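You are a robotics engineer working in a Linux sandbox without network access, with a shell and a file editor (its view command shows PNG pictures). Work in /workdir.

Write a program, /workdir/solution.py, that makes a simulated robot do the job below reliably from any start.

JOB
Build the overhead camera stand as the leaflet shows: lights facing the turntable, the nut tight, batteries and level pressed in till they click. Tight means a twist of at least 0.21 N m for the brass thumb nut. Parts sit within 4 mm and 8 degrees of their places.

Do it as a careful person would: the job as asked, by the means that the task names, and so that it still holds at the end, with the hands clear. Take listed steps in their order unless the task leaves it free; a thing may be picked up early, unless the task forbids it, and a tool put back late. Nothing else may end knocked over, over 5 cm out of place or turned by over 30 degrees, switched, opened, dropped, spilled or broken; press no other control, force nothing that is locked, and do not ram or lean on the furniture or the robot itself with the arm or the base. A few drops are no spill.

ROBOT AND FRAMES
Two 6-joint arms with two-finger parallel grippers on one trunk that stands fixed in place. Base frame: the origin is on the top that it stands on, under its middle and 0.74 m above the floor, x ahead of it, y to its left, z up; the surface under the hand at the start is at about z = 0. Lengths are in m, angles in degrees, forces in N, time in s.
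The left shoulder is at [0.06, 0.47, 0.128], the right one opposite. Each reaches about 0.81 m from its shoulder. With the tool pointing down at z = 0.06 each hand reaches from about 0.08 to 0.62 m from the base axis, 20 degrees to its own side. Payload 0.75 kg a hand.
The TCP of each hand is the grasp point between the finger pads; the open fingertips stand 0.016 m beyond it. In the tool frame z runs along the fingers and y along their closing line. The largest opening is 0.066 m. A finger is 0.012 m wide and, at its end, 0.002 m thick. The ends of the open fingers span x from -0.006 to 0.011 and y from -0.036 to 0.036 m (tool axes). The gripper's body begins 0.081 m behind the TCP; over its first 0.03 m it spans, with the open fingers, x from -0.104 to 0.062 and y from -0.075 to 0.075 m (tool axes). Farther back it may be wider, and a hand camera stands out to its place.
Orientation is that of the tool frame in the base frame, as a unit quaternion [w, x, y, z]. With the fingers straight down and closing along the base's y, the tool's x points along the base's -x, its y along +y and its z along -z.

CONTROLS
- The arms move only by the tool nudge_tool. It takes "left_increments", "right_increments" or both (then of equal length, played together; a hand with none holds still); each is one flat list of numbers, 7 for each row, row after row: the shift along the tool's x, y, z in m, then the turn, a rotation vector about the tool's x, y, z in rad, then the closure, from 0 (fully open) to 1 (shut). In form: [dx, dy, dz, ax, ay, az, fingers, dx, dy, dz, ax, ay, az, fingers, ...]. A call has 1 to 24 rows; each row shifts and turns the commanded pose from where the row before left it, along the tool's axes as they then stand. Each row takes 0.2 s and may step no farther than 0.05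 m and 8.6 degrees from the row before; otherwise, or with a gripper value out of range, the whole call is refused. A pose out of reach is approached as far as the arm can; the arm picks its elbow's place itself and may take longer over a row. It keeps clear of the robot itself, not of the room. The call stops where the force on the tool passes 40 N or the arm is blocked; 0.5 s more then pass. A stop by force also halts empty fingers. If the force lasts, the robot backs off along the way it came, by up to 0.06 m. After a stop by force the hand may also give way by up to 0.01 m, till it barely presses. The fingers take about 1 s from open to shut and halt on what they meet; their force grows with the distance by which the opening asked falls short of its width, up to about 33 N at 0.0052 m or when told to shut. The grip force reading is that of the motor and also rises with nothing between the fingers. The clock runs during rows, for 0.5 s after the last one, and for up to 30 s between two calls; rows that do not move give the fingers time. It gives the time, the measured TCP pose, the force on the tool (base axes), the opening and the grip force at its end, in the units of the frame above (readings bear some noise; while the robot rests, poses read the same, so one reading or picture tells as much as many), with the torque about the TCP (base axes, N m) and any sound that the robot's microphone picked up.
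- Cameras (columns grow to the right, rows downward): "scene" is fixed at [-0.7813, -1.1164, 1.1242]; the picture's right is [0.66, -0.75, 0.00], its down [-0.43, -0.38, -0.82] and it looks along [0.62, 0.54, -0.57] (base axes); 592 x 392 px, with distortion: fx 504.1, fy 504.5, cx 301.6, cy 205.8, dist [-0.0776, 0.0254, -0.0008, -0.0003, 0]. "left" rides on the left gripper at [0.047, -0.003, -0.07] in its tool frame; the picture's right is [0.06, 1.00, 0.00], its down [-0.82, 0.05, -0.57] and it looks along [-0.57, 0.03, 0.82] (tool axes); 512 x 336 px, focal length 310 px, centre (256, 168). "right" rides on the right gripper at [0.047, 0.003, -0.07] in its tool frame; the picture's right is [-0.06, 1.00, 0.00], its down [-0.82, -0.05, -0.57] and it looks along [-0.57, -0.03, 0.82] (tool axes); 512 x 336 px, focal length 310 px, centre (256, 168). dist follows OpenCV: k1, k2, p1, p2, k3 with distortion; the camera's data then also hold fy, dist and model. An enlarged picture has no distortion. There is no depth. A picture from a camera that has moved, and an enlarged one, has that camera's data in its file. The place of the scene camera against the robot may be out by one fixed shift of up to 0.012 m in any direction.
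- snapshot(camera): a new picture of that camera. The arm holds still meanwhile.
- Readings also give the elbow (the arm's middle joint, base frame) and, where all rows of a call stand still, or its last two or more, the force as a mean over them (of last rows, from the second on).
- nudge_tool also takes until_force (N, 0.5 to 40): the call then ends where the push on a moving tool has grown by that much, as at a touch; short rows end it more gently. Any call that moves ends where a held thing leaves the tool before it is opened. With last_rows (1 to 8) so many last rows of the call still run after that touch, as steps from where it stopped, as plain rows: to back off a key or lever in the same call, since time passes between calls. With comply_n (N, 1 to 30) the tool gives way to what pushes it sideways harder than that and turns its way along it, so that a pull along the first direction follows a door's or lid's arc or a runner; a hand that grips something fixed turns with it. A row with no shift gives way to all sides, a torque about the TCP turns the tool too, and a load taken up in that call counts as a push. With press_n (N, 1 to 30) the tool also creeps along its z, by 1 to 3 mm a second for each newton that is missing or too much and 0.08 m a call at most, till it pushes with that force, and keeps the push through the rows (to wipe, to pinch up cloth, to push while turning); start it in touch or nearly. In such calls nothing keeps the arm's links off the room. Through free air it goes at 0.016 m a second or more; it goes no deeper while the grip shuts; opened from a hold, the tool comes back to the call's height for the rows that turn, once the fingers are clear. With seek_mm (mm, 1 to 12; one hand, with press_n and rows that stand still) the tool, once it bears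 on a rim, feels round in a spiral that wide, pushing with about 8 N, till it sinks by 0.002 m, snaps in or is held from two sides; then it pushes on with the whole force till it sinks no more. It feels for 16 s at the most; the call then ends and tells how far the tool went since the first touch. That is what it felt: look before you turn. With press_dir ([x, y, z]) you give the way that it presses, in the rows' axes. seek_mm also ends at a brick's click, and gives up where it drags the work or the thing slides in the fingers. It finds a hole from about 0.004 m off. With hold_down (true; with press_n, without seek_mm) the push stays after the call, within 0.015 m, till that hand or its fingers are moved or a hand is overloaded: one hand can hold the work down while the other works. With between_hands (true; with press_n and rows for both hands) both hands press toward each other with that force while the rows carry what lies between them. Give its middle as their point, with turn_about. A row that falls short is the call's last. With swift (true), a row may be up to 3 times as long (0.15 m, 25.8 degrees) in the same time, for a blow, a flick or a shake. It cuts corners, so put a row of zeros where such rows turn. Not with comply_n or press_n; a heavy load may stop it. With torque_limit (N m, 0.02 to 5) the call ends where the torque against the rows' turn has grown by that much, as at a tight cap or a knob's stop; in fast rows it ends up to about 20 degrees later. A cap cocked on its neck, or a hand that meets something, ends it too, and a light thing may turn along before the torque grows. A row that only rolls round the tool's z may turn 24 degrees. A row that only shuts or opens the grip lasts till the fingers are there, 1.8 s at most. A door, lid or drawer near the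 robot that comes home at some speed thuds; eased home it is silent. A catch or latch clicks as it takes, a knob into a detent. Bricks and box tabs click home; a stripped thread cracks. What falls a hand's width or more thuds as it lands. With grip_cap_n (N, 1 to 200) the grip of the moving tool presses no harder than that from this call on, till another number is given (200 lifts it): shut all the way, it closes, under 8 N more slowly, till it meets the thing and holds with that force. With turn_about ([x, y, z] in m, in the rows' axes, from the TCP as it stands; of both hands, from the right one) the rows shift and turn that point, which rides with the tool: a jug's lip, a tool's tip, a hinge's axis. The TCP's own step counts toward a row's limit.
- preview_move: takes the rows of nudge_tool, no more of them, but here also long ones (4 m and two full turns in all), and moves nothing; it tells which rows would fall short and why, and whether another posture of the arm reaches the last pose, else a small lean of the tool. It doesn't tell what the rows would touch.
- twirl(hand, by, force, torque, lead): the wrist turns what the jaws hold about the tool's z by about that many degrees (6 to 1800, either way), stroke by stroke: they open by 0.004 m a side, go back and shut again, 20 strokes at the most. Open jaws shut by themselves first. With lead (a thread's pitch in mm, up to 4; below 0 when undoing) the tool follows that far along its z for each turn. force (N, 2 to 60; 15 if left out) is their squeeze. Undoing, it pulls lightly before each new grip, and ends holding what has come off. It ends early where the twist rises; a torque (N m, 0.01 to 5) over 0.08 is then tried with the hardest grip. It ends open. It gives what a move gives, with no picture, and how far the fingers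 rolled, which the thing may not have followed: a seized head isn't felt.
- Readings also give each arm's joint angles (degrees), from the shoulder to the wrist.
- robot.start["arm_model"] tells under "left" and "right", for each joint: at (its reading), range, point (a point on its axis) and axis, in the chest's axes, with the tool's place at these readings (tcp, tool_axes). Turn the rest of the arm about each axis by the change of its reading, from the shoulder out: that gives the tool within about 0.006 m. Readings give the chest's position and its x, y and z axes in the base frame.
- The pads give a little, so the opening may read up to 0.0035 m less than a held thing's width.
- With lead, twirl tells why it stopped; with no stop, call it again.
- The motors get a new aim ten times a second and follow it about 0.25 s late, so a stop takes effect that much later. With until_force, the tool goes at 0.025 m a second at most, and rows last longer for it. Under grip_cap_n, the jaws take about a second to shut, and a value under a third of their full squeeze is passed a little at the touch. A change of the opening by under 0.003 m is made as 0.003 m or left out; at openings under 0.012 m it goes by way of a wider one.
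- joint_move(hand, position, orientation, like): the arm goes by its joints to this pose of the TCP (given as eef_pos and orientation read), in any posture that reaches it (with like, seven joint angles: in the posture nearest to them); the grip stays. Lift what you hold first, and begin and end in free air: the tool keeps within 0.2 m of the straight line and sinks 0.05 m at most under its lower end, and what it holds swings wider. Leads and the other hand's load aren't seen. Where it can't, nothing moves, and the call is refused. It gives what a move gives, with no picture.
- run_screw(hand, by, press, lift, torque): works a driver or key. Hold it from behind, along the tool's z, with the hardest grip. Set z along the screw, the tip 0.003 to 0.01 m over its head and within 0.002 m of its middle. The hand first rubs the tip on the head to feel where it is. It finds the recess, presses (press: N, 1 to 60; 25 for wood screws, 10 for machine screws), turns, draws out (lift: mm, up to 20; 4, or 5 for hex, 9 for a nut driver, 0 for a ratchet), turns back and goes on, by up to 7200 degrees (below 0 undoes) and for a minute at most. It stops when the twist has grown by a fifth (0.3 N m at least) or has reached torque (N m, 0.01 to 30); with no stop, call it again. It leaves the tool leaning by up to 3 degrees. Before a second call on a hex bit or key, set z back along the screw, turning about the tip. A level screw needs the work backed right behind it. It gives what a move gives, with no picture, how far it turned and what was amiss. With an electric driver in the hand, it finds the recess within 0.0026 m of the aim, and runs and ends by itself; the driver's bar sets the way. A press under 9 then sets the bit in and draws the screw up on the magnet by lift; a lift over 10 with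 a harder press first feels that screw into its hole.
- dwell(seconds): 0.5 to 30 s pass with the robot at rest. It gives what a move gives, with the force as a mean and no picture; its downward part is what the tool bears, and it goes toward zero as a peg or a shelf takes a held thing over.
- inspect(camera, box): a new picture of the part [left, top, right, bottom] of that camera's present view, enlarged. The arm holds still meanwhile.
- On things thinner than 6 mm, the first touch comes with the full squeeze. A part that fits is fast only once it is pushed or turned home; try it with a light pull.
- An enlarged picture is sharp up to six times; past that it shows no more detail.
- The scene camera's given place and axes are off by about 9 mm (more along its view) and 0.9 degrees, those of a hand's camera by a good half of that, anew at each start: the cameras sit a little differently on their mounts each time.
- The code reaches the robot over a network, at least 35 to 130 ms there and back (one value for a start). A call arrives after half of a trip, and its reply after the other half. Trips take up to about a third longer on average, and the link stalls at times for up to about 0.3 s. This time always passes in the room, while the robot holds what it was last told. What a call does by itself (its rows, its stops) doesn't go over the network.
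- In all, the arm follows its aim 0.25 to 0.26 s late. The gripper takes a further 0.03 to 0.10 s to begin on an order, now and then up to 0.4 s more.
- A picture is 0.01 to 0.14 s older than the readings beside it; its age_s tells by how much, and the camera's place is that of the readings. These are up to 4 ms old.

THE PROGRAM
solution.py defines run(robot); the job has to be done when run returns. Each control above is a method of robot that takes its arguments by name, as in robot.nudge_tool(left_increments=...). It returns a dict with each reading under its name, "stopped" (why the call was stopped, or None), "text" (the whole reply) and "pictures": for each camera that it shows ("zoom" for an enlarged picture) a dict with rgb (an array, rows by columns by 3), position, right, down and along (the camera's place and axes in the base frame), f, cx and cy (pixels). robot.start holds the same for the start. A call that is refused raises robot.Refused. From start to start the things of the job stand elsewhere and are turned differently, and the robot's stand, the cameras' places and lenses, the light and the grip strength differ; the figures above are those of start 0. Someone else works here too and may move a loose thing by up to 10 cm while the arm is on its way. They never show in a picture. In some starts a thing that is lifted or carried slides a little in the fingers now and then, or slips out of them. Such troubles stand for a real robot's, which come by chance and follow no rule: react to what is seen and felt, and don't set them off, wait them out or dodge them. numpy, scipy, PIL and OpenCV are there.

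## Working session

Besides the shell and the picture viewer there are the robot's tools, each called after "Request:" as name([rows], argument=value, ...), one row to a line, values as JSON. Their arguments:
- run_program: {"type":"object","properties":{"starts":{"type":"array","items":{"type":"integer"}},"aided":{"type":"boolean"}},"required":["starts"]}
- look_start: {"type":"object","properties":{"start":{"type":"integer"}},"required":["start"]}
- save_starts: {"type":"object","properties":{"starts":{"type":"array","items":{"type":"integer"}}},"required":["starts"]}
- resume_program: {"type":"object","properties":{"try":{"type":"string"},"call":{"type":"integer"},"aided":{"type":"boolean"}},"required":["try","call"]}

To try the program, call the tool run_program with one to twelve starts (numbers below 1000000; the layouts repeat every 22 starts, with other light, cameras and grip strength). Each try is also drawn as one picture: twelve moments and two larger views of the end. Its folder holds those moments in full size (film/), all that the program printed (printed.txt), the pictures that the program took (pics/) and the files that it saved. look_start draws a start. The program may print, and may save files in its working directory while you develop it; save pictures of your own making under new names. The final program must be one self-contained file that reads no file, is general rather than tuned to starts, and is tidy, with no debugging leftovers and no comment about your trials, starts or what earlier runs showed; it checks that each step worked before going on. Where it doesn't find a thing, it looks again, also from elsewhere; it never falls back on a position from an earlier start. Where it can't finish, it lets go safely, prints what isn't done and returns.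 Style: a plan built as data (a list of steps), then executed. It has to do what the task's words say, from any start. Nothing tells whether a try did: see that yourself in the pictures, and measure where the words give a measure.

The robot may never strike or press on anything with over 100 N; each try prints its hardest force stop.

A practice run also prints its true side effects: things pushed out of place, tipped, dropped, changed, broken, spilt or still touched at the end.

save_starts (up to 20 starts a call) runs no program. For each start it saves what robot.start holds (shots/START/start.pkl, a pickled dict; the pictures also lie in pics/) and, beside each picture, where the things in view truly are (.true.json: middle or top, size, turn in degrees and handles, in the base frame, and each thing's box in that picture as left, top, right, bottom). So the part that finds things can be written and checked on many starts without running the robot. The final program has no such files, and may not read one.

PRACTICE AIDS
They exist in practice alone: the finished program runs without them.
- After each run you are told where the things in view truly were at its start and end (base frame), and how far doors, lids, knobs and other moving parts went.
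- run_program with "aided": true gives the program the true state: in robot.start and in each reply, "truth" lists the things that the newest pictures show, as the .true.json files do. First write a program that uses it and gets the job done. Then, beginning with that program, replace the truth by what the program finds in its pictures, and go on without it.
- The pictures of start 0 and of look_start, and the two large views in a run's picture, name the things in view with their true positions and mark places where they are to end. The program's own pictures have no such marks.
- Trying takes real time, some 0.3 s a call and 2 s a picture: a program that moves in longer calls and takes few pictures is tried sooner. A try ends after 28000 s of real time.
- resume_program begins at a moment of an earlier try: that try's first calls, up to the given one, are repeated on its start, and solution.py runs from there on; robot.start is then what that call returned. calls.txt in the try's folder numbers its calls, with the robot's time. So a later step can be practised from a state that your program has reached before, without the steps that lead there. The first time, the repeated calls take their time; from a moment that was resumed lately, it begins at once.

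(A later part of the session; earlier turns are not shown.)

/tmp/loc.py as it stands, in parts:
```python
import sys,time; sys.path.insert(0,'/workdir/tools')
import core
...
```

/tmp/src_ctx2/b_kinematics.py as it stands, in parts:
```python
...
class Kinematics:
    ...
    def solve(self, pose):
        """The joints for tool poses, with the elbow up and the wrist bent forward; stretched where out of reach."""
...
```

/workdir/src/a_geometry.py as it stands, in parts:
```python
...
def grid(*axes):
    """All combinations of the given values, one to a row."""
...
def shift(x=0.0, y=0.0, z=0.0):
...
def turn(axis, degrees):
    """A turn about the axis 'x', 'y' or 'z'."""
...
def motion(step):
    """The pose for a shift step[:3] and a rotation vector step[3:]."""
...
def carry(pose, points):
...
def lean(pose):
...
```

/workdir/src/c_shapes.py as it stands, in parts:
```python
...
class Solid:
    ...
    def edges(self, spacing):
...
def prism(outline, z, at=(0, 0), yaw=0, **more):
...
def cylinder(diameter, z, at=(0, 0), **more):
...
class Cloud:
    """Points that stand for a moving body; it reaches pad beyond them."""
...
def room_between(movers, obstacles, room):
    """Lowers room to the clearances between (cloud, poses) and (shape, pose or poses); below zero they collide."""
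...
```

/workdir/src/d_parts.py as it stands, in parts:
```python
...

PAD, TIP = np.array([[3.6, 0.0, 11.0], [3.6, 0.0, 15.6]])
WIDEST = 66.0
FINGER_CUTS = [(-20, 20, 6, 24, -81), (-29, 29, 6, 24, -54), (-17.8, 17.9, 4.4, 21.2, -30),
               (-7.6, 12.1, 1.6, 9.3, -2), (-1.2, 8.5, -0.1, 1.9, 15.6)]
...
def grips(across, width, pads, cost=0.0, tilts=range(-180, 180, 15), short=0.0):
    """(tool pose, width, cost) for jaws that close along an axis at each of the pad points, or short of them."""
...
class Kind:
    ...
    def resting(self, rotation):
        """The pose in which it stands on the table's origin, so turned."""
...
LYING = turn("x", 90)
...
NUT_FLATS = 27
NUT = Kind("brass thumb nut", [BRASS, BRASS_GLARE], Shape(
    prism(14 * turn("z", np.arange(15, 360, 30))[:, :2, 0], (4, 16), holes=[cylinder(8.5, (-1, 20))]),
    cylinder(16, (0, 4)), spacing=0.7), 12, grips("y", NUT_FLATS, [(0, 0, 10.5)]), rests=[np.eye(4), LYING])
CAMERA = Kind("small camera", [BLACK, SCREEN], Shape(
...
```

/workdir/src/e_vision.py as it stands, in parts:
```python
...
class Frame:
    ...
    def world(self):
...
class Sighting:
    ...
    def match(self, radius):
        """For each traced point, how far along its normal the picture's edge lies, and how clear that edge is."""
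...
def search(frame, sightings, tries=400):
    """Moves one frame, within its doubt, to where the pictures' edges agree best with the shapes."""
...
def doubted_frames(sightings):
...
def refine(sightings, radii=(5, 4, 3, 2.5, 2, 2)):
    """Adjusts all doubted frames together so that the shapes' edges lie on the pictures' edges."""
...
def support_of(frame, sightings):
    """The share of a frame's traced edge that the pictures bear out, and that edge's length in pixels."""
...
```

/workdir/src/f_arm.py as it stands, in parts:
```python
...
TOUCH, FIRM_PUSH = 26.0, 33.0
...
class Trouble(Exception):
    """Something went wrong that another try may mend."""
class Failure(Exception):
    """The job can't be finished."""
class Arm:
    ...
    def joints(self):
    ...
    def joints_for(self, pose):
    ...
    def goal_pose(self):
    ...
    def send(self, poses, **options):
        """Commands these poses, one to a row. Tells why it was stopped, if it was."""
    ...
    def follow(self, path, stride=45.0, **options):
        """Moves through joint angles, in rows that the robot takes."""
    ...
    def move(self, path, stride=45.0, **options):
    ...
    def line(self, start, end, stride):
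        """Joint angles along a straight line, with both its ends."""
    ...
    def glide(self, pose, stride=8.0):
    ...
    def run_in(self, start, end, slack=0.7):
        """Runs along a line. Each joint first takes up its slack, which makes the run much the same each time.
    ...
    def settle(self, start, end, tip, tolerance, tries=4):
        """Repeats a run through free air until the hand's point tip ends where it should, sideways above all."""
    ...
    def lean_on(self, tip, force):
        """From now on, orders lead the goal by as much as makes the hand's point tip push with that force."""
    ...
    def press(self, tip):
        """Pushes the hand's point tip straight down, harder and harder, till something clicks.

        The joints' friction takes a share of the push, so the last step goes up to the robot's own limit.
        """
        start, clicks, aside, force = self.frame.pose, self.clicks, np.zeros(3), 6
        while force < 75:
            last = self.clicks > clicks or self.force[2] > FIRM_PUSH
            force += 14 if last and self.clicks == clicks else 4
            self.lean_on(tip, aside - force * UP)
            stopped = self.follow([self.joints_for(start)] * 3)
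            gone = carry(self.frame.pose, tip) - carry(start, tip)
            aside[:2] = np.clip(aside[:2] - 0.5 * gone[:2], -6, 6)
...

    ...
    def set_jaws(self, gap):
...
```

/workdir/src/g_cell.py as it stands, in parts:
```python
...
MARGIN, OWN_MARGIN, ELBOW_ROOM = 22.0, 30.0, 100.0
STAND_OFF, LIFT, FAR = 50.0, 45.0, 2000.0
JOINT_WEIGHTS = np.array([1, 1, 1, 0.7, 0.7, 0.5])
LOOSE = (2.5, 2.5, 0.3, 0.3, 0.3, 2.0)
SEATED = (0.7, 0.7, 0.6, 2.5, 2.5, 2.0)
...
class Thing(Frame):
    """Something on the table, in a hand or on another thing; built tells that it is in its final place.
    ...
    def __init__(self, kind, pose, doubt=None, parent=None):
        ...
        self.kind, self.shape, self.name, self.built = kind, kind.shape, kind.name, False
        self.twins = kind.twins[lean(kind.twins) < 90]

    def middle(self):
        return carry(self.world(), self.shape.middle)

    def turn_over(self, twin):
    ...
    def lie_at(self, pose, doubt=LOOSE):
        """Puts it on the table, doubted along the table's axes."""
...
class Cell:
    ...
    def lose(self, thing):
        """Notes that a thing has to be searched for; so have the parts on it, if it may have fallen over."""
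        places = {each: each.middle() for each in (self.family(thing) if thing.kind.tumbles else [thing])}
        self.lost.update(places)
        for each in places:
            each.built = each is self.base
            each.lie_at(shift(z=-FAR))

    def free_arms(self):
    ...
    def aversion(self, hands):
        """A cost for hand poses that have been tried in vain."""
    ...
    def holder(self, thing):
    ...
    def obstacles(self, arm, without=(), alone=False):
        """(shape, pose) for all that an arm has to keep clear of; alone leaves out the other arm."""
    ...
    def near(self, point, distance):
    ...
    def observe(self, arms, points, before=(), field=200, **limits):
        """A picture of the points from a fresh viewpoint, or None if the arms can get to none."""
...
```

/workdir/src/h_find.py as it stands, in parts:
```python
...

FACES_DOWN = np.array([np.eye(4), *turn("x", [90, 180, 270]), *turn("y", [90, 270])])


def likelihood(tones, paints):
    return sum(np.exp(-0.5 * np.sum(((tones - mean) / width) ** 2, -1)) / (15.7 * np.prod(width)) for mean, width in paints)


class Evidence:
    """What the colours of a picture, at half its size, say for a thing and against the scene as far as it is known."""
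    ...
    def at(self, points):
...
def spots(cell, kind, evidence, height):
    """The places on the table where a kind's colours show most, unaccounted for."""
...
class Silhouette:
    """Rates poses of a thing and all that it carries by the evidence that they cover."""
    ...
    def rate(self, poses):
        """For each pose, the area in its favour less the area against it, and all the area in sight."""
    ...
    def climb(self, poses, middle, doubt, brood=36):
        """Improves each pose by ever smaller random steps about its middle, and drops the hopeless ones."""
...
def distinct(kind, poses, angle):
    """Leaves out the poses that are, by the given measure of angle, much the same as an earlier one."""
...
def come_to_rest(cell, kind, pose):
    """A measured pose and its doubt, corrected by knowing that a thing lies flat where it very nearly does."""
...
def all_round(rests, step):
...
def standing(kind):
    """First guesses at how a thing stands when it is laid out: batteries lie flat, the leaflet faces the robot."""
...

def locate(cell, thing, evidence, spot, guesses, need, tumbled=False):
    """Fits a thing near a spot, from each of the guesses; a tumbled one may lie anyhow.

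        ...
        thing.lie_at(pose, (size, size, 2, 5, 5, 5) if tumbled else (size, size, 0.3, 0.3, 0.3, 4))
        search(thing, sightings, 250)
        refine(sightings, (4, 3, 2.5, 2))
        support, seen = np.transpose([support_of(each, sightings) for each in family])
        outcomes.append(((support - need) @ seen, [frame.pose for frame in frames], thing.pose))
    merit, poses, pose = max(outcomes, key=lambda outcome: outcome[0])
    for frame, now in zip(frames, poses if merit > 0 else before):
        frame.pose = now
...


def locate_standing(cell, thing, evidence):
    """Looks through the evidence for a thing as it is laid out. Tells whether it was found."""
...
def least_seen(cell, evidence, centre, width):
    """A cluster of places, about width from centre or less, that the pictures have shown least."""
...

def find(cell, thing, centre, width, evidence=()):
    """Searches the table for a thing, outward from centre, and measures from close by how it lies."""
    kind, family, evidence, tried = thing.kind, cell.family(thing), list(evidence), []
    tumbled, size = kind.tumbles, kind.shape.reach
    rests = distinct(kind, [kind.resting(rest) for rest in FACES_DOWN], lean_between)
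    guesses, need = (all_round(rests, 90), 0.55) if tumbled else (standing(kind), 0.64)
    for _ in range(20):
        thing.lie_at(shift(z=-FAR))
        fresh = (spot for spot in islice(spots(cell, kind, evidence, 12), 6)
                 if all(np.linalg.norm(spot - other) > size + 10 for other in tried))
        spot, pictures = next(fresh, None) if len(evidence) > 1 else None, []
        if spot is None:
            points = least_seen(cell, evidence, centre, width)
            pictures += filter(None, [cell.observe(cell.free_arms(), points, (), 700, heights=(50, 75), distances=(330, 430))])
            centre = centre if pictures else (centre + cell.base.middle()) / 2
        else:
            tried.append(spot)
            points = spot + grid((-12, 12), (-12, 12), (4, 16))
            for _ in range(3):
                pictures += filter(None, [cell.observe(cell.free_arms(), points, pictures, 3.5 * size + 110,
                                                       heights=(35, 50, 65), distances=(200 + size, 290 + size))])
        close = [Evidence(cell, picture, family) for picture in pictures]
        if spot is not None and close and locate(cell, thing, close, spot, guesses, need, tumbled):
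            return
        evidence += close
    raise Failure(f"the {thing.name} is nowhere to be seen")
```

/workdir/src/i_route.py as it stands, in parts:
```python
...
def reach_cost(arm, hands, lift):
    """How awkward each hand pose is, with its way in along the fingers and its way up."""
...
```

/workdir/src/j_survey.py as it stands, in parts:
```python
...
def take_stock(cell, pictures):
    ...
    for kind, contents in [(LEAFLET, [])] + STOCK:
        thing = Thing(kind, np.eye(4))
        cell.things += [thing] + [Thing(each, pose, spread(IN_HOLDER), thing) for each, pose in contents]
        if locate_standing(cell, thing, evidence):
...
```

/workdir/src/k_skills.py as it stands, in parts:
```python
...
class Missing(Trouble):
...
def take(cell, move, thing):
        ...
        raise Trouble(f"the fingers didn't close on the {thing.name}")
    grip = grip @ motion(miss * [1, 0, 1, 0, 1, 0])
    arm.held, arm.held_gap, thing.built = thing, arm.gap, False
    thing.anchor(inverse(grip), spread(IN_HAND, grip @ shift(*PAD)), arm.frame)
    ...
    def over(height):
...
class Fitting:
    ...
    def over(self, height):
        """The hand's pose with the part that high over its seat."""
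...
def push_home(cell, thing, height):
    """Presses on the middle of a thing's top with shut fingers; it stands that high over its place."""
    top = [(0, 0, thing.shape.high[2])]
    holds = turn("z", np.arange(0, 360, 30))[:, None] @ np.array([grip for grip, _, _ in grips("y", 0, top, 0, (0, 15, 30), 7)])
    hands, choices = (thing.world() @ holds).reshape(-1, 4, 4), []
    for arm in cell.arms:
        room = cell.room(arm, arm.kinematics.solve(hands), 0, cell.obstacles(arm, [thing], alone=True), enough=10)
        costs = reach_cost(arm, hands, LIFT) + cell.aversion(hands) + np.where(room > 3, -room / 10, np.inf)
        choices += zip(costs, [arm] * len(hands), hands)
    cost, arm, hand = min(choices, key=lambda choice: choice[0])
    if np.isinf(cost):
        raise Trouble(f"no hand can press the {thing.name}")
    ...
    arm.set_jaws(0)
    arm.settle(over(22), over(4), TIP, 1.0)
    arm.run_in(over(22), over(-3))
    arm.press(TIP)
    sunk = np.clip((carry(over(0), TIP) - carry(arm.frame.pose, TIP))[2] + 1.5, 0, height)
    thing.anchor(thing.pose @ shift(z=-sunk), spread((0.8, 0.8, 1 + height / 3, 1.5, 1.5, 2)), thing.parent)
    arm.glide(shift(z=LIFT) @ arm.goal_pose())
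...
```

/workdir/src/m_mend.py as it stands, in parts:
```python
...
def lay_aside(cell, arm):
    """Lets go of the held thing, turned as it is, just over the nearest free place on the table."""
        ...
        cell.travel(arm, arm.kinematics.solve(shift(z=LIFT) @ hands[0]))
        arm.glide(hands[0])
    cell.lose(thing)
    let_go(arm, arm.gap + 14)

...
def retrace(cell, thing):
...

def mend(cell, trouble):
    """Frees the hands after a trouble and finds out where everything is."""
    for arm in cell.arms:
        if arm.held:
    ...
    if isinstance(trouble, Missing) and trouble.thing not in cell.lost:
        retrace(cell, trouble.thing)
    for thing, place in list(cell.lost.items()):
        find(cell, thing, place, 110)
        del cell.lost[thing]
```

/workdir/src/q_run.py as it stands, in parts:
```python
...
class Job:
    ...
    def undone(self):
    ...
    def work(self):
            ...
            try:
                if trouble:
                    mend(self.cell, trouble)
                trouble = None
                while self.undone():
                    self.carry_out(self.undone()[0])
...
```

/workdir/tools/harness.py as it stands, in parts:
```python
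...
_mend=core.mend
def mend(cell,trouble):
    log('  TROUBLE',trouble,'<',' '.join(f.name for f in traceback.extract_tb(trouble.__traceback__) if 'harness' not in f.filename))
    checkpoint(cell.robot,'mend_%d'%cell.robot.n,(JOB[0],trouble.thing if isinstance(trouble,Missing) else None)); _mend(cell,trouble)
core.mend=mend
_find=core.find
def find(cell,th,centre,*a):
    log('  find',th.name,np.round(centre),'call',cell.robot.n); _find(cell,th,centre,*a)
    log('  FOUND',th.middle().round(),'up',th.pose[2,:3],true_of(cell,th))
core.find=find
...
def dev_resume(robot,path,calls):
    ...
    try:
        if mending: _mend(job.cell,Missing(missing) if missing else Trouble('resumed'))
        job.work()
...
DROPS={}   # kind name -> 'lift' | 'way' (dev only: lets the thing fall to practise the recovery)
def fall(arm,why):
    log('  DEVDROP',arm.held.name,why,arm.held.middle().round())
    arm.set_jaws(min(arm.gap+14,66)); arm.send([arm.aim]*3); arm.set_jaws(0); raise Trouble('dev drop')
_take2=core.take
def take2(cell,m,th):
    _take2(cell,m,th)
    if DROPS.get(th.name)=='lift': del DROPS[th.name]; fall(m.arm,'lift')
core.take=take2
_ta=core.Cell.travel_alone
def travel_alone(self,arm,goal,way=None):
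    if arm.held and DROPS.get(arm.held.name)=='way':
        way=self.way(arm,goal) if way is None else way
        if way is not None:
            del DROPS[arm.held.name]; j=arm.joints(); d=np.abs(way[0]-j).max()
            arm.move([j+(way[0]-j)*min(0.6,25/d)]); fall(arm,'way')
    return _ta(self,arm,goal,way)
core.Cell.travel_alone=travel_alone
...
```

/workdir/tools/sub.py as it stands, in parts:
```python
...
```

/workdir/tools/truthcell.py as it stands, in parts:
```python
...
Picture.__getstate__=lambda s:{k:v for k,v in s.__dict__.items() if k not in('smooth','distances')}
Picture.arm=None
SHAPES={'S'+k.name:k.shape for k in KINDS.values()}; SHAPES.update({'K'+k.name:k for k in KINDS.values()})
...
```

View /workdir/pics/m.png

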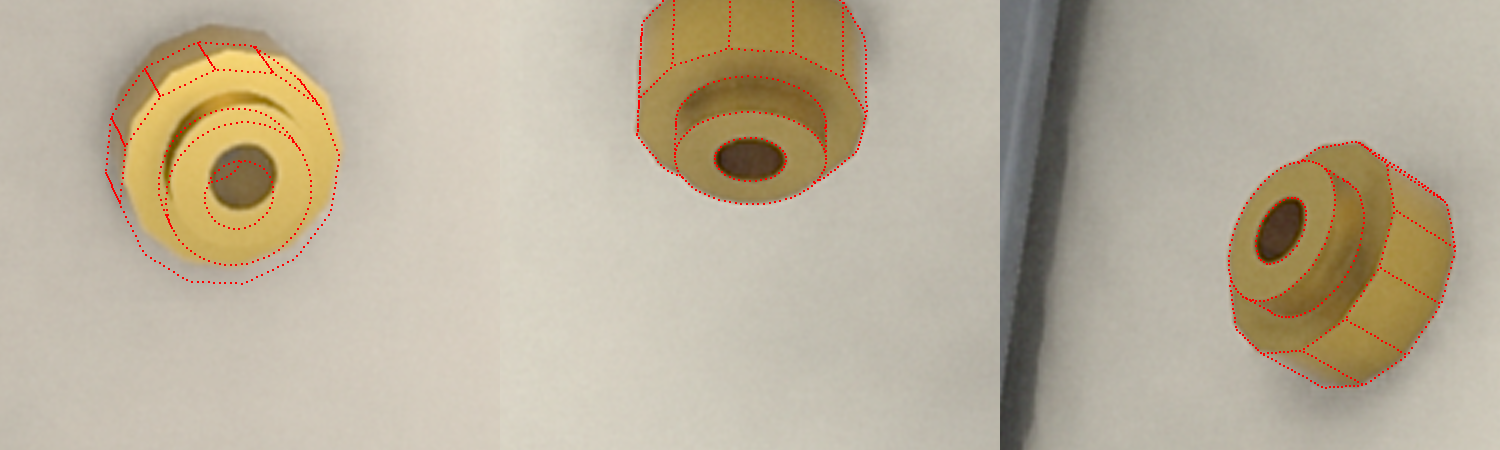

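```bash
cd /workdir; export OMP_NUM_THREADS=1; python3 - <<'E'
import sys; sys.path.insert(0,'/workdir/tools')
from sub import sub
sub('src/d_parts.py',
('''    prism(14 * turn("z", np.arange(15, 360, 30))[:, :2, 0], (4, 16), holes=[cylinder(8.5, (-1, 20))]),
    cylinder(16, (0, 4)), spacing=0.7), 12, grips("y", NUT_FLATS, [(0, 0, 10.5)]), rests=[np.eye(4), LYING])''',
'''    prism(14 * turn("z", np.arange(15, 360, 30))[:, :2, 0], (5, 16), holes=[cylinder(8.5, (-1, 20))]),
    cylinder(18, (0, 5), holes=[cylinder(8.5, (-1, 20))]), spacing=0.7), 12,
    grips("y", NUT_FLATS, [(0, 0, 10.5)]) + grips("y", NUT_FLATS, [(0, 0, 8)], 1, range(-180, 180, 30)),
    rests=[np.eye(4), LYING])'''),
('''PAD, TIP = np.array([[3.6, 0.0, 11.0], [3.6, 0.0, 15.6]])
''','''PAD, TIP = np.array([[3.6, 0.0, 11.0], [3.6, 0.0, 15.6]])
TIP_EDGES = {-1: TIP + [4.8, 0, 0], 1: TIP - [4.8, 0, 0]}  # the lower edge of the fingers' end, for each sense of tilt
'''))
sub('src/h_find.py',
('''        search(thing, sightings, 250)
        refine(sightings, (4, 3, 2.5, 2))
''','''        search(thing, sightings, 250)
        refine(sightings, (4, 3))
        for each in evidence if tumbled else ():
            search(each.picture.eye.parent, [s for s in sightings if s.picture is each.picture], 150)
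        refine(sightings, (3, 2.5, 2))
'''))
sub('src/f_arm.py',
('''        The joints' friction takes a share of the push, so the last step goes up to the robot's own limit.
        """
        start, clicks, aside, force = self.frame.pose, self.clicks, np.zeros(3), 6
        while force < 75:
            last = self.clicks > clicks or self.force[2] > FIRM_PUSH
            force += 14 if last and self.clicks == clicks else 4
            self.lean_on(tip, aside - force * UP)
            stopped = self.follow([self.joints_for(start)] * 3)
''','''        It circles a little, so that the part doesn't jam. The joints' friction takes a share of the push, so the
        last step goes up to the robot's own limit.
        """
        start, clicks, aside, force = self.frame.pose, self.clicks, np.zeros(3), 6
        while force < 75:
            last = self.clicks > clicks or self.force[2] > FIRM_PUSH
            force += 14 if last and self.clicks == clicks else 4
            self.lean_on(tip, aside - force * UP)
            circle = 3 * turn("z", np.arange(0, 361, 45))[:, :3, 0] if force > 20 and not last else np.zeros((0, 3))
            stopped = self.follow(self.joints_for(shift(*np.vstack([circle, np.zeros((3, 3))]).T) @ start))
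'''))
sub('src/k_skills.py',
('''    top = [(0, 0, thing.shape.high[2])]
    holds = turn("z", np.arange(0, 360, 30))[:, None] @ np.array([grip for grip, _, _ in grips("y", 0, top, 0, (0, 15, 30), 7)])
    hands, choices = (thing.world() @ holds).reshape(-1, 4, 4), []
    for arm in cell.arms:
        room = cell.room(arm, arm.kinematics.solve(hands), 0, cell.obstacles(arm, [thing], alone=True), enough=10)
        costs = reach_cost(arm, hands, LIFT) + cell.aversion(hands) + np.where(room > 3, -room / 10, np.inf)
        choices += zip(costs, [arm] * len(hands), hands)
    cost, arm, hand = min(choices, key=lambda choice: choice[0])
''','''    top, choices = thing.world() @ shift(z=thing.shape.high[2]), []
    for arm, (sense, edge) in product(cell.arms, TIP_EDGES.items()):
        hands = top @ all_round(DOWN @ turn("y", sense * np.array([10, 20, 32])) @ shift(*-edge), 30)
        room = cell.room(arm, arm.kinematics.solve(hands), 0, cell.obstacles(arm, [thing], alone=True), enough=10)
        costs = reach_cost(arm, hands, LIFT) + cell.aversion(hands) + np.where(room > 3, -room / 10, np.inf)
        choices += [(cost, arm, edge, hand) for cost, hand in zip(costs, hands)]
    cost, arm, edge, hand = min(choices, key=lambda choice: choice[0])
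'''),
('''    arm.settle(over(22), over(4), TIP, 1.0)
    arm.run_in(over(22), over(-3))
    arm.press(TIP)
    sunk = np.clip((carry(over(0), TIP) - carry(arm.frame.pose, TIP))[2] + 1.5, 0, height)
''','''    arm.settle(over(22), over(5), edge, 0.8)
    arm.run_in(over(22), over(-1.5))
    arm.press(edge)
    sunk = np.clip((carry(over(0), edge) - carry(arm.frame.pose, edge))[2] + 3, 0, height)
'''),
('''"""Presses on the middle of a thing's top with shut fingers;''','''"""Presses on the middle of a thing's top with an edge of the shut fingers;'''))
E
python3 - <<'E'
import sys; sys.path.insert(0,'/workdir/tools')
from core import *
for s,e in TIP_EDGES.items(): print(s,carry(DOWN@turn('y',s*10)@shift(*-e),np.array(list(TIP_EDGES.values()))))
E
ls /workdir/runs/029_start{9,22,23,26}/loc*.pkl.gz > /tmp/L; wc -l /tmp/L; python3 /tmp/loc.py $(awk 'NR%2' /tmp/L) > /tmp/o1 & python3 /tmp/loc.py $(awk 'NR%2==0' /tmp/L) > /tmp/o2; wait; sort /tmp/o1 /tmp/o2 | sed -e 's/array//' -e 's/  */ /g' -e 's/.pkl.gz//' | cut -c1-250 | head -40
```

```text
-1 [[0.   0.   0.  ]
 [9.45 0.   1.67]]
1 [[-9.45  0.    1.67]
 [ 0.    0.    0.  ]]
12 /tmp/L
029_start22/loc001 turntable True [ 71. -296. 27.] [ 0. 0. -1.] (([ 10., 2., -13.]), 0) 1s | 0.65/1942 up[-0.1,0.1,1.0] 0.85/1529 up[0.0,0.0,-1.0]
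029_start22/loc002 turntable True [ 72. -296. 27.] [ 0. -0. -1.] (([ 9., 2., -13.]), 0) 2s | 0.51/1892 up[-0.1,-0.2,1.0] 0.84/1515 up[0.0,-0.0,-1.0]
029_start22/loc003 turntable True [ 71. -295. 14.] [0. 0. 1.] (([10., 1., -0.]), 0) 1s | 0.94/1900 up[0.0,0.0,1.0] 0.76/1512 up[-0.0,-0.0,-1.0]
029_start22/loc004 white bounce card True [ 347. -391. 48.] [-0. -0.01 1. ] (([10., 3., 1.]), 1) 1s | 0.93/970 up[-0.0,-0.0,1.0]
029_start22/loc005 light post True [279. 392. -4.] [-0.28 0.96 0.08] (([ 31., -25., 50.]), 0) 1s | 0.66/237 up[-0.3,1.0,0.1]
029_start23/loc001 turntable True [ 395. -282. 14.] [-0. 0. 1.] (([-2., -0., -0.]), 0) 3s | 0.93/1690 up[-0.0,0.0,1.0] 0.74/1422 up[0.0,0.0,-1.0]
029_start26/loc001 black bounce card True [ 435. -177. 13.] [-0.01 0.93 -0.38] (([ 2., -1., 5.]), 67) 3s | 0.72/1363 up[-0.0,0.9,-0.4] 0.36/907 up[-0.0,1.0,0.0]
029_start9/loc001 panel light True [578. 338. 25.] [ 0. -0. 1.] (([ 4., -5., -0.]), 0) 3s | 0.85/2571 up[0.0,-0.0,1.0] 0.46/2332 up[0.1,0.2,-1.0] 0.36/2605 up[0.0,0.3,1.0] 0.46/2340 up[-1.0,-0.0,-0.0] 0.45/2593 up[1.0,-0.0,0.0] 0.46/2506 up[-0.0,1.0,
029_start9/loc002 light battery True [147. 313. 7.] [0. 1. 0.] (([ 6., -3., -0.]), 90) 2s | 0.77/1316 up[0.0,1.0,0.0] 0.40/1310 up[-0.9,0.5,-0.1]
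029_start9/loc003 light battery True [148. 309. 7.] [-0. 1. 0.] (([ 4., -2., -0.]), 90) 1s | 0.91/1328 up[-0.0,1.0,0.0]
029_start9/loc004 camera arm True [339. 234. 9.] [-0. -0. 1.] (([ 3., -4., -0.]), 0) 4s | 0.91/2047 up[-0.0,-0.0,1.0] 0.86/1712 up[-0.0,-0.0,-1.0]
029_start9/loc005 brass thumb nut True [130. 11. 8.] [-0. 0. -1.] (([ 1., -2., -0.]), 180) 4s | 0.87/1297 up[-0.0,0.0,-1.0] 0.47/1172 up[0.1,0.9,-0.5] 0.68/1031 up[-0.0,0.0,1.0] 0.44/1069 up[0.2,1.0,0.1] 0.70/1039 up[0.0,-0.0,1.0] 0.48/1202 up[-0.2,1
```

```bash
cd /workdir; for k in 22 26; do echo "=== $k"; grep -E "^##|TROUBLE|FAILURE|FOUND|find |DEVDROP|take |took|  !|locate|SKIP" runs/029_start$k/log.txt | sed -e 's/  */ /g' -e 's/ real.*//' -e 's/ < work_on work//' -e 's/(the readings.*//' | cut -c1-150 | head -48; done
```

```text
=== 22
## turntable
 take turntable right to seat tilt 0 pad [-53. 0. 20.] call 67
 took gap 3.0
 DEVDROP turntable lift [ 66. -291. 60.]
 TROUBLE dev drop < work carry_out put_in bring
 find turntable [ 66. -290. 62.] call 85
 locate 1 turntable [ 75. -300. 12.] True
 FOUND [ 71. -296. 27.] up [ 0. 0. -1.] true [ 10.2 2. -12.6] tilt 0 yaw 116.0
## turntable
 take turntable right to air tilt 30 pad [ 0. -0. 2.] call 96
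 TROUBLE the fingers didn't close on the turntable < work carry_out put_in bring take
 find turntable [ 71. -296. 27.] call 110
 locate 2 turntable [ 80. -295. 12.] True
 FOUND [ 72. -296. 27.] up [ 0. -0. -1.] true [ 9.2 1.6 -12.6] tilt 0 yaw 116.0
## turntable
 take turntable right to air tilt 30 pad [-0. -0. 2.] call 121
 TROUBLE the fingers didn't close on the turntable < work carry_out put_in bring take
 find turntable [ 71. -296. 27.] call 134
 locate 3 turntable [ 60. -295. 12.] True
 FOUND [ 71. -295. 18.] up [0.04 0.01 1. ] true [10. 1.3 -4.4] tilt 0 yaw 116.0
## turntable
 take turntable right to seat tilt 2 pad [-46. -27. 20.] call 145
 took gap 2.4
## white card
 take white bounce card right to seat tilt 15 pad [ 0. 0. 77.] call 195
 took gap 2.7
 DEVDROP white bounce card lift [ 345. -392. 94.]
 TROUBLE dev drop < work carry_out put_in bring
 find white bounce card [ 346. -391. 96.] call 211
 locate 4 white bounce card [ 340. -385. 18.] True
 FOUND [ 347. -391. 49.] up [-0.01 -0. 1. ] true [10.2 2.6 -0.2] tilt 1 yaw -65.0
## white card
 take white bounce card right to seat tilt 15 pad [ 0. 0. 77.] call 224
 took gap 2.7
## left post
 take light post left to seat tilt 30 pad [ 0. 1. 64.] call 274
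 took gap 10.8
 DEVDROP light post lift [195. 371. 91.]
 TROUBLE dev drop < work carry_out put_in bring
 find light post [195. 371. 93.] call 290
 locate 5 light post [275. 410. 12.] True
 FOUND [280. 391. -4.] up [-0.27 0.96 0.08] true [ 30.1 -24.2 49.9] tilt 0 yaw -93.0
## left post
 TROUBLE no way to take the light post to its place < work carry_out put_in bring best chain
## left post
 TROUBLE no way to take the light post to its place < work carry_out put_in bring best chain
## left post
 TROUBLE no way to take the light post to its place < work carry_out put_in bring best chain
=== 26
## black card
 take black bounce card right to seat tilt 30 pad [21. 0. 77.] call 67
 took gap 2.9
 DEVDROP black bounce card lift [ 393. -201. 92.]
 TROUBLE dev drop < work carry_out put_in bring
 find black bounce card [ 393. -201. 94.] call 84
 locate 1 black bounce card [ 435. -180. 12.] True
 FOUND [ 435. -177. 13.] up [-0.02 0.92 -0.39] true [ 2.2 -1.2 5.1] tilt 67 yaw -79.0
## black card
 take black bounce card right to air tilt 8 pad [ 0. 5. 41.] call 96
 took gap 58.9
 take black bounce card left to seat tilt 47 pad [ 0. 0. 77.] call 109
 took gap 2.9
## column
 take camera column left to seat tilt 15 pad [ 0. 0. 142.] call 160
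 took gap 19.5
 DEVDROP camera column lift [218. 620. 146.]
 TROUBLE dev drop < work carry_out put_in bring
## column
 TROUBLE the camera column is not where it was < work carry_out put_in enter line_up look confirm
## column
 ! 202 nudge_tool stopped in row 3 (left hand): the force on the tool passed its limit at 40 N 
 TROUBLE the left arm was stopped (stopped in row 3 (left hand): the force on the tool passed its limit at 40 N 
## column
 ! 206 nudge_tool stopped in row 1 (left hand): the force on the tool passed its limit at 40 N 
 TROUBLE the left arm was stopped (stopped in row 1 (left hand): the force on the tool passed its limit at 40 N 
## column
 ! 210 nudge_tool stopped in row 1 (left hand): the force on the tool passed its limit at 40 N 
 TROUBLE the left arm was stopped (stopped in row 1 (left hand): the force on the tool passed its limit at 40 N 
## column
 ! 214 nudge_tool stopped in row 1 (left hand): the force on the tool passed its limit at 44 N 
 TROUBLE the left arm was stopped (stopped in row 1 (left hand): the force on the tool passed its limit at 44 N 
## column
 FAILURE too many troubles, the last: the camera column is not where it was
 SKIP {'camera', 'nut', 'column', 'level', 'arm'}
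```

```bash
cd /workdir; export OMP_NUM_THREADS=1; python3 - <<'E'
import re
p='src/h_find.py'; s=open(p).read()
a=s.index('def locate(cell'); b=s.index('def locate_standing')
s=s[:a]+'''def unrest(cell, thing):
    """How far a thing floats over all that might bear it, or is sunk into it."""
    others = cell.obstacles(cell.arms[0], cell.family(thing), alone=True) + [cell.feet[cell.arms[0]]]
    return abs(room_between([(Cloud(thing.shape.edges.point, 0), thing.world()[None])], others, np.array([20.0]))[0])


def by_colour(cell, thing, evidence, guesses, tumbled):
    """Poses near the guesses in which a thing covers its colours: as they stand, and if it has tumbled, also aslant."""
    silhouette, wide, found = Silhouette(cell.family(thing), evidence), min(0.4 * thing.shape.reach + 4, 50), []
    for doubt in [(wide, wide, 0, 0, 0, 16)] + tumbled * [(wide, wide, wide / 2, 15, 15, 25)]:
        poses = silhouette.climb(guesses, thing.shape.middle, doubt)
        score, total = silhouette.rate(poses)
        found += distinct(thing.kind, poses[(score > 0.75 * score[0]) & (score > 0.2 * total + 40)], angle_between)[:6]
    return found


def locate(cell, thing, evidence, spot, guesses, need, tumbled=False):
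    """Fits a thing near a spot, from each of the guesses and from where it last rested; a tumbled one may lie anyhow.

    Tells whether it is there: the pictures have to bear out the share need of its edges.
    """
    family, shape = cell.family(thing), thing.shape
    around = spot + 0.7 * shape.reach * turn("z", np.arange(0, 360, 30))[:, :3, 0]
    evidence = sorted(evidence, key=lambda each: -each.at(around)[1].sum() - 6 * each.at(spot)[1])[:4]
    floors = [0, spot[2] - SPOT_HEIGHT] if tumbled and spot[2] > SPOT_HEIGHT + 6 else [0]
    poses = by_colour(cell, thing, evidence, np.concatenate([shift(*spot[:2], z) @ guesses for z in floors]), tumbled)
    if thing.rested_near(spot):
        poses.append(thing.rested)
    wanted = family + [each for each in cell.near(spot, 100 + shape.reach) if each not in family]
    sightings = cell.sightings([each.picture for each in evidence], wanted)
    frames, size = doubted_frames(sightings), 1.5 + shape.reach / 40
    before = [frame.pose for frame in frames]
    outcomes = [(0, before, shift(z=-FAR))]
    for pose in poses:
        for frame, was in zip(frames, before):
            frame.pose = was
        thing.lie_at(pose, (size, size, 2, 5, 5, 5) if tumbled else (size, size, 0.3, 0.3, 0.3, 4))
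        search(thing, sightings, 250)
        refine(sightings, (4, 3))
        for each in evidence if tumbled else ():
            search(each.picture.eye.parent, [s for s in sightings if s.picture is each.picture], 150)
        refine(sightings, (3, 2.5, 2))
        support, seen = np.transpose([support_of(each, sightings) for each in family])
        demand = need + tumbled * 0.03 * max(unrest(cell, thing) - 2.5, 0)
        outcomes.append(((support - demand) @ seen, [frame.pose for frame in frames], thing.pose))
    merit, poses, pose = max(outcomes, key=lambda outcome: outcome[0])
    for frame, now in zip(frames, poses):
        frame.pose = now
    thing.lie_at(*(come_to_rest(cell, thing.kind, pose) if tumbled else (pose, LOOSE)))
    if merit > 0 and (tumbled or lean(pose) > 45):
        thing.twins = thing.kind.twins
    return merit > 0


'''+s[b:]
a=s.index('def find(cell')
s=s[:a]+'''def find(cell, thing, centre, width, evidence=()):
    """Searches the table for a thing, outward from centre, and measures from close by how it lies."""
    kind, family, evidence, tried = thing.kind, cell.family(thing), list(evidence), []
    rests, size = distinct(kind, [kind.resting(rest) for rest in FACES_DOWN], lean_between), kind.shape.reach
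    guesses, need = (all_round(rests, 90), 0.58) if kind.tumbles else (standing(kind), 0.64)
    for attempt in range(28):
        tried = [] if attempt in (1, 14) else tried
        fresh = (spot for spot in islice(spots(cell, kind, evidence, SPOT_HEIGHT), 6)
                 if all(np.linalg.norm(spot - other) > size + 10 for other in tried))
        spot, pictures = next(fresh, None) if len(evidence) > 1 else None, []
        if not evidence and thing.rested_near(centre):
            spot = carry(thing.rested, kind.shape.middle)
        if spot is None:
            points = least_seen(cell, evidence, centre, width)
            pictures += filter(None, [cell.observe(cell.free_arms(), points, (), 700, heights=(50, 75), distances=(330, 430))])
            centre = centre if pictures else (centre + cell.base.middle()) / 2
        else:
            tried.append(spot)
            points = spot + grid((-12, 12), (-12, 12), (4, 16))
            for _ in range(3):
                pictures += filter(None, [cell.observe(cell.free_arms(), points, pictures, 3.5 * size + 110,
                                                       heights=(35, 50, 65), distances=(200 + size, 290 + size))])
        close = [Evidence(cell, picture, family) for picture in pictures]
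        if spot is not None and close and locate(cell, thing, close, spot, guesses, need, kind.tumbles):
            return
        evidence += close
    raise Failure(f"the {thing.name} is nowhere to be seen")
'''
s=s.replace('''

def likelihood(''','''SPOT_HEIGHT = 12


def likelihood(''',1).replace('[90, 270])])\n\nSPOT','[90, 270])])\nSPOT')
open(p,'w').write(s)
E
sed -n 1,8p src/h_find.py
```

```text
# ---------------------------------------------------------------- finding things by their colours and outlines

FACES_DOWN = np.array([np.eye(4), *turn("x", [90, 180, 270]), *turn("y", [90, 270])])
SPOT_HEIGHT = 12


def likelihood(tones, paints):
    return sum(np.exp(-0.5 * np.sum(((tones - mean) / width) ** 2, -1)) / (15.7 * np.prod(width)) for mean, width in paints)
```

```bash
cd /workdir; export OMP_NUM_THREADS=1; python3 - <<'E'
import sys; sys.path.insert(0,'/workdir/tools')
from sub import sub
sub('src/g_cell.py',
('''        self.twins = kind.twins[lean(kind.twins) < 90]

    def middle(self):
        return carry(self.world(), self.shape.middle)
''','''        self.twins, self.rested = kind.twins[lean(kind.twins) < 90], NOWHERE

    def middle(self):
        return carry(self.world(), self.shape.middle)

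    def rested_near(self, point):
        return np.linalg.norm((carry(self.rested, self.shape.middle) - point) * [1, 1, 0.2]) < 60
'''),
('''STAND_OFF, LIFT, FAR = 50.0, 45.0, 2000.0
''','''STAND_OFF, LIFT, FAR = 50.0, 45.0, 2000.0
NOWHERE = shift(z=-FAR)
'''),
('''        places = {each: each.middle() for each in (self.family(thing) if thing.kind.tumbles else [thing])}
        self.lost.update(places)
        for each in places:
            each.built = each is self.base
            each.lie_at(shift(z=-FAR))
''','''        poses = {each: each.world() for each in (self.family(thing) if thing.kind.tumbles else [thing])}
        for each, pose in poses.items():
            self.lost.setdefault(each, carry(pose, each.shape.middle))
            each.built, each.rested = each is self.base, each.rested if self.holder(each) else pose
            each.lie_at(NOWHERE)
'''))
sub('src/h_find.py',("outcomes = [(0, before, shift(z=-FAR))]","outcomes = [(0, before, NOWHERE)]"))
sub('src/j_survey.py',("        thing = Thing(kind, np.eye(4))\n","        thing = Thing(kind, NOWHERE)\n"),("            thing.lie_at(shift(z=-FAR))\n",""))
sub('src/k_skills.py',('''    grip = grip @ motion(miss * [1, 0, 1, 0, 1, 0])
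''','''    grip, thing.rested = grip @ motion(miss * [1, 0, 1, 0, 1, 0]), thing.world()
'''))
sub('src/m_mend.py',
('''        arm.glide(hands[0])
    cell.lose(thing)
''','''        arm.follow(arm.line(arm.goal_pose(), hands[0], 5), until_force=TOUCH)
    thing.rested = thing.world()
    cell.lose(thing)
'''),
('''def mend(cell, trouble):
    """Frees the hands after a trouble and finds out where everything is."""
''','''def mend(cell, trouble, suspect):
    """Frees the hands after a trouble and finds out where everything is. A suspect thing is measured afresh."""
'''),
('''        retrace(cell, trouble.thing)
''','''        retrace(cell, trouble.thing)
    if suspect and cell.holder(suspect):
        lay_aside(cell, cell.holder(suspect))
    elif suspect and suspect not in cell.lost:
        cell.lose(suspect)
'''))
sub('src/q_run.py',
('''                if trouble:
                    mend(self.cell, trouble)
''','''                if trouble:
                    stubborn = self.undone() and troubles[len(self.undone())] % 4 == 3
                    mend(self.cell, trouble, self.part_for(self.undone()[0]) if stubborn else None)
'''))
sub('tools/harness.py',
("def mend(cell,trouble):","def mend(cell,trouble,suspect):"),("_mend(cell,trouble)\n","_mend(cell,trouble,suspect)\n"),("Trouble('resumed'))","Trouble('resumed'),None)"),
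('''def fall(arm,why):
    log('  DEVDROP',arm.held.name,why,arm.held.middle().round())
    arm.set_jaws(min(arm.gap+14,66)); arm.send([arm.aim]*3); arm.set_jaws(0); raise Trouble('dev drop')
_take2=core.take
def take2(cell,m,th):
    _take2(cell,m,th)
    if DROPS.get(th.name)=='lift': del DROPS[th.name]; fall(m.arm,'lift')
''','''def fall(arm,why):
    th=arm.held; log('  DEVDROP',th.name,why,th.middle().round(),'call',arm.robot.n)
    arm.set_jaws(min(arm.gap+14,66)); arm.send([arm.aim]*3); JOB[0].cell.lose(th); arm.held=None; raise Trouble('dev drop')
def due(): 
    u=JOB[0].undone(); return u[0].title if u else None
_take2=core.take
def take2(cell,m,th):
    _take2(cell,m,th)
    if DROPS.get(due())=='lift': del DROPS[due()]; fall(m.arm,'lift')
'''),
('''    if arm.held and DROPS.get(arm.held.name)=='way':
        way=self.way(arm,goal) if way is None else way
        if way is not None:
            del DROPS[arm.held.name]; j=arm.joints(); d=np.abs(way[0]-j).max()
            arm.move([j+(way[0]-j)*min(0.6,25/d)]); fall(arm,'way')
''','''    if arm.held and isinstance(DROPS.get(due()),float):
        way=self.way(arm,goal) if way is None else way
        if way is not None:
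            share=DROPS.pop(due()); pts=np.vstack([arm.joints(),way]); s=np.r_[0,np.cumsum(np.abs(np.diff(pts,axis=0)).max(1))]; at=share*s[-1]
            arm.move([*pts[1:][s[1:]<at],np.array([np.interp(at,s,c) for c in pts.T])]); fall(arm,'way')
'''),
('''    log('  FOUND',th.middle().round(),'up',th.pose[2,:3],true_of(cell,th))''','''    log('  FOUND',th.middle().round(),'lean %.0f'%lean(th.pose),true_of(cell,th),'call',cell.robot.n)'''),
('''_find=core.find''','''_ph=core.push_home
def push_home(cell,th,h): log('  push_home',th.name,'height %.1f'%h); _ph(cell,th,h)
core.push_home=push_home
_find=core.find'''))
sub('tools/truthcell.py',("Picture.arm=None","Picture.arm=None; Thing.rested=NOWHERE"))
E
python3 /tmp/loc.py $(awk 'NR%2' /tmp/L) > /tmp/o1 & python3 /tmp/loc.py $(awk 'NR%2==0' /tmp/L) > /tmp/o2; wait; sort /tmp/o1 /tmp/o2 | sed -e 's/array//' -e 's/  */ /g' -e 's/.pkl.gz//' -e 's/0\.0,/0,/g' | cut -c1-210 | head -40
```

```text
029_start22/loc001 turntable True [ 71. -296. 14.] [0. 0. 1.] (([10., 2., -0.]), 0) 3s | 0.72/1512 up[0,0,-1.0] 0.96/1948 up[0,0,1.0] 0.65/1942 up[-0.1,0.1,1.0] 0.85/1529 up[0,0,-1.0]
029_start22/loc002 turntable True [ 69. -296. 14.] [-0. 0. 1.] (([12., 2., -0.]), 0) 3s | 0.87/1846 up[-0,0,1.0] 0.58/1503 up[0,0.2,-1.0] 0.51/1892 up[-0.1,-0.2,1.0] 0.84/1515 up[0,-0,-1.0]
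029_start22/loc003 turntable True [ 72. -295. 14.] [-0. -0. 1.] (([ 9., 1., -0.]), 0) 2s | 0.96/1913 up[-0,-0,1.0] 0.63/1477 up[0.1,-0,-1.0] 0.94/1900 up[0,0,1.0] 0.76/1512 up[-0,-0,-1.0]
029_start22/loc004 white bounce card True [ 347. -391. 48.] [0. 0.01 1. ] (([10., 3., 1.]), 1) 3s | 0.93/971 up[0,0,1.0] 0.93/970 up[-0,-0,1.0]
029_start22/loc005 light post False [ 0. 0. -1960.] [0. 0. 1.] (([ 199., 372., 2006.]), 0) 1s | 0.66/237 up[-0.3,1.0,0.1]
029_start23/loc001 turntable True [ 395. -282. 14.] [-0. 0. 1.] (([-2., -0., -0.]), 0) 5s | 0.91/1688 up[0,-0,1.0] 0.52/1334 up[0.1,0,-1.0] 0.93/1690 up[-0,0,1.0] 0.74/1422 up[0,0,-1.0]
029_start26/loc001 black bounce card True [ 435. -177. 13.] [-0.01 0.93 -0.38] (([ 2., -1., 5.]), 67) 4s | 0.45/929 up[-0,1.0,0.1] 0.25/1095 up[-0.1,1.0,0.1] 0.72/1363 up[-0,0.9,-0.4] 0.36/907 up[-0,1.0,0.0]
029_start9/loc001 panel light True [578. 338. 25.] [ 0. -0. 1.] (([ 4., -5., -0.]), 0) 4s | 0.85/2568 up[0,-0,1.0] 0.39/2520 up[-0,-0,1.0] 0.41/2591 up[0.1,0,1.0] 0.85/2571 up[0,-0,1.0] 0.46/2332 up[0.1,0.2,-1.
029_start9/loc002 light battery True [148. 312. 7.] [-0. 1. 0.] (([ 5., -2., -0.]), 90) 2s | 0.92/1313 up[-0,1.0,0.0] 0.77/1316 up[0,1.0,0.0] 0.40/1310 up[-0.9,0.5,-0.1]
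029_start9/loc003 light battery True [148. 309. 7.] [-0. 1. 0.] (([ 4., -2., -0.]), 90) 2s | 0.90/1323 up[-0,1.0,0.0] 0.91/1328 up[-0,1.0,0.0]
029_start9/loc004 camera arm True [339. 234. 9.] [-0. -0. 1.] (([ 3., -4., -0.]), 0) 8s | 0.91/2046 up[-0,-0,1.0] 0.84/1742 up[-0,-0,-1.0] 0.91/2047 up[-0,-0,1.0] 0.86/1712 up[-0,-0,-1.0]
029_start9/loc005 brass thumb nut True [130. 11. 8.] [-0. -0. -1.] (([ 1., -2., -0.]), 180) 6s | 0.88/1326 up[-0,-0,-1.0] 0.87/1297 up[-0,0,-1.0] 0.47/1172 up[0.1,0.9,-0.5] 0.68/1031 up[-0,0,1.0] 0.44/1069 up[0
```

```bash
cd /workdir; free -m | head -2; cat > tools/dev_drops.py <<'E'
import os; os.environ['OMP_NUM_THREADS']=os.environ['OPENBLAS_NUM_THREADS']='1'
import sys; sys.path.insert(0,'/workdir/tools')
from harness import *
K=int(os.getcwd().split('start')[-1])
def run(robot):
    core.MOST_TROUBLES=8; rng=np.random.default_rng(K)
    core.PLAN=[PLAN[i] for i in ((0,1,2,11,12,13,14,15) if K%2 else range(3,11))]
    DROPS.update({s.title:'lift' if rng.random()<0.45 else float(rng.uniform(0.1,0.55)) for s in core.PLAN})
    dev_run(robot)
E
cp tools/dev_drops.py solution.py
cat > tools/sm.py <<'E'
"""compact summary of runs: sm.py PREFIX [K..]"""
import sys,glob,re
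for f in sorted(glob.glob(f'/workdir/runs/{sys.argv[1]}_start*/log.txt'),key=lambda f:int(f.split('start')[-1].split('/')[0])):
    k=f.split('start')[-1].split('/')[0]
    if sys.argv[2:] and k not in sys.argv[2:]: continue
    out=[]; last=None; true=''
    for l in open(f):
        l=re.sub(r'\s+',' ',l).strip().replace('[ ','[').replace(' ]',']').replace('. ',' ').replace('.]',']')
        if l.startswith('##'):
            t=l[3:].split(' real')[0]
            if t!=last: out.append('\n '+t+':'); last=t
        elif l.startswith('DEVDROP'): out.append('DROP@'+l.split('[')[0].split()[-1]+'['+l.split('[')[1].split(']')[0].split()[-1]+']')
        elif l.startswith('TROUBLE') and 'dev drop' not in l:
            m=l[8:].split(' < ')
            out.append('T<'+re.sub(r'the |\(stopped in row \d+ \(\w+ hand\): |\(the readings.*|; the commanded.*','',m[0])[:60]+' '+' '.join(m[-1].split()[-3:-1])+'>')
        elif l.startswith('locate'): out.append('L'+l.split()[1]+('' if l.endswith('True') else '-'))
        elif l.startswith('FOUND'):
            m=re.match(r'FOUND \[(.*?)\] lean (\d+) true \[(.*?)\] tilt (\d+)',l)
            out.append('F(z%s %s/%s e%s)'%(m[1].split()[-1],m[2],m[4],','.join('%.0f'%float(v) for v in m[3].split())) if m else 'F?')
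        elif l.startswith('take '):
            m=re.search(r'(left|right) to (\w+)',l); out.append(m[1][0]+'>'+m[2])
        elif l.startswith('push_home'): out.append('push')
        elif 'heard: snap' in l: out.append('snap')
        elif 'passed its limit' in l and l.startswith('!'): out.append('STOP'+re.search(r'at (\d+)',l)[1])
        elif 'held thing left' in l and l.startswith('!'): out.append('SLIP')
        elif l.startswith('BUILT'): out.append('ok')
        elif l.startswith('FAILURE'): out.append('FAILURE '+l[8:70])
        elif l.startswith(('Traceback','END')) or 'Error' in l: out.append(l[:70])
        elif l.startswith('TRUE'): true=l
    s=' '.join(out); s=re.sub(r'\n [a-z ]+: (?:[lr]>\w+ )+(?:push snap )?ok ?(?=\n|END)','',s) if '-a' not in sys.argv else s
    print('==',k,s); print('  ',true)
E
```

```text
               total        used        free      shared  buff/cache   available
Mem:            3984         366        3395          13         466        3617
```

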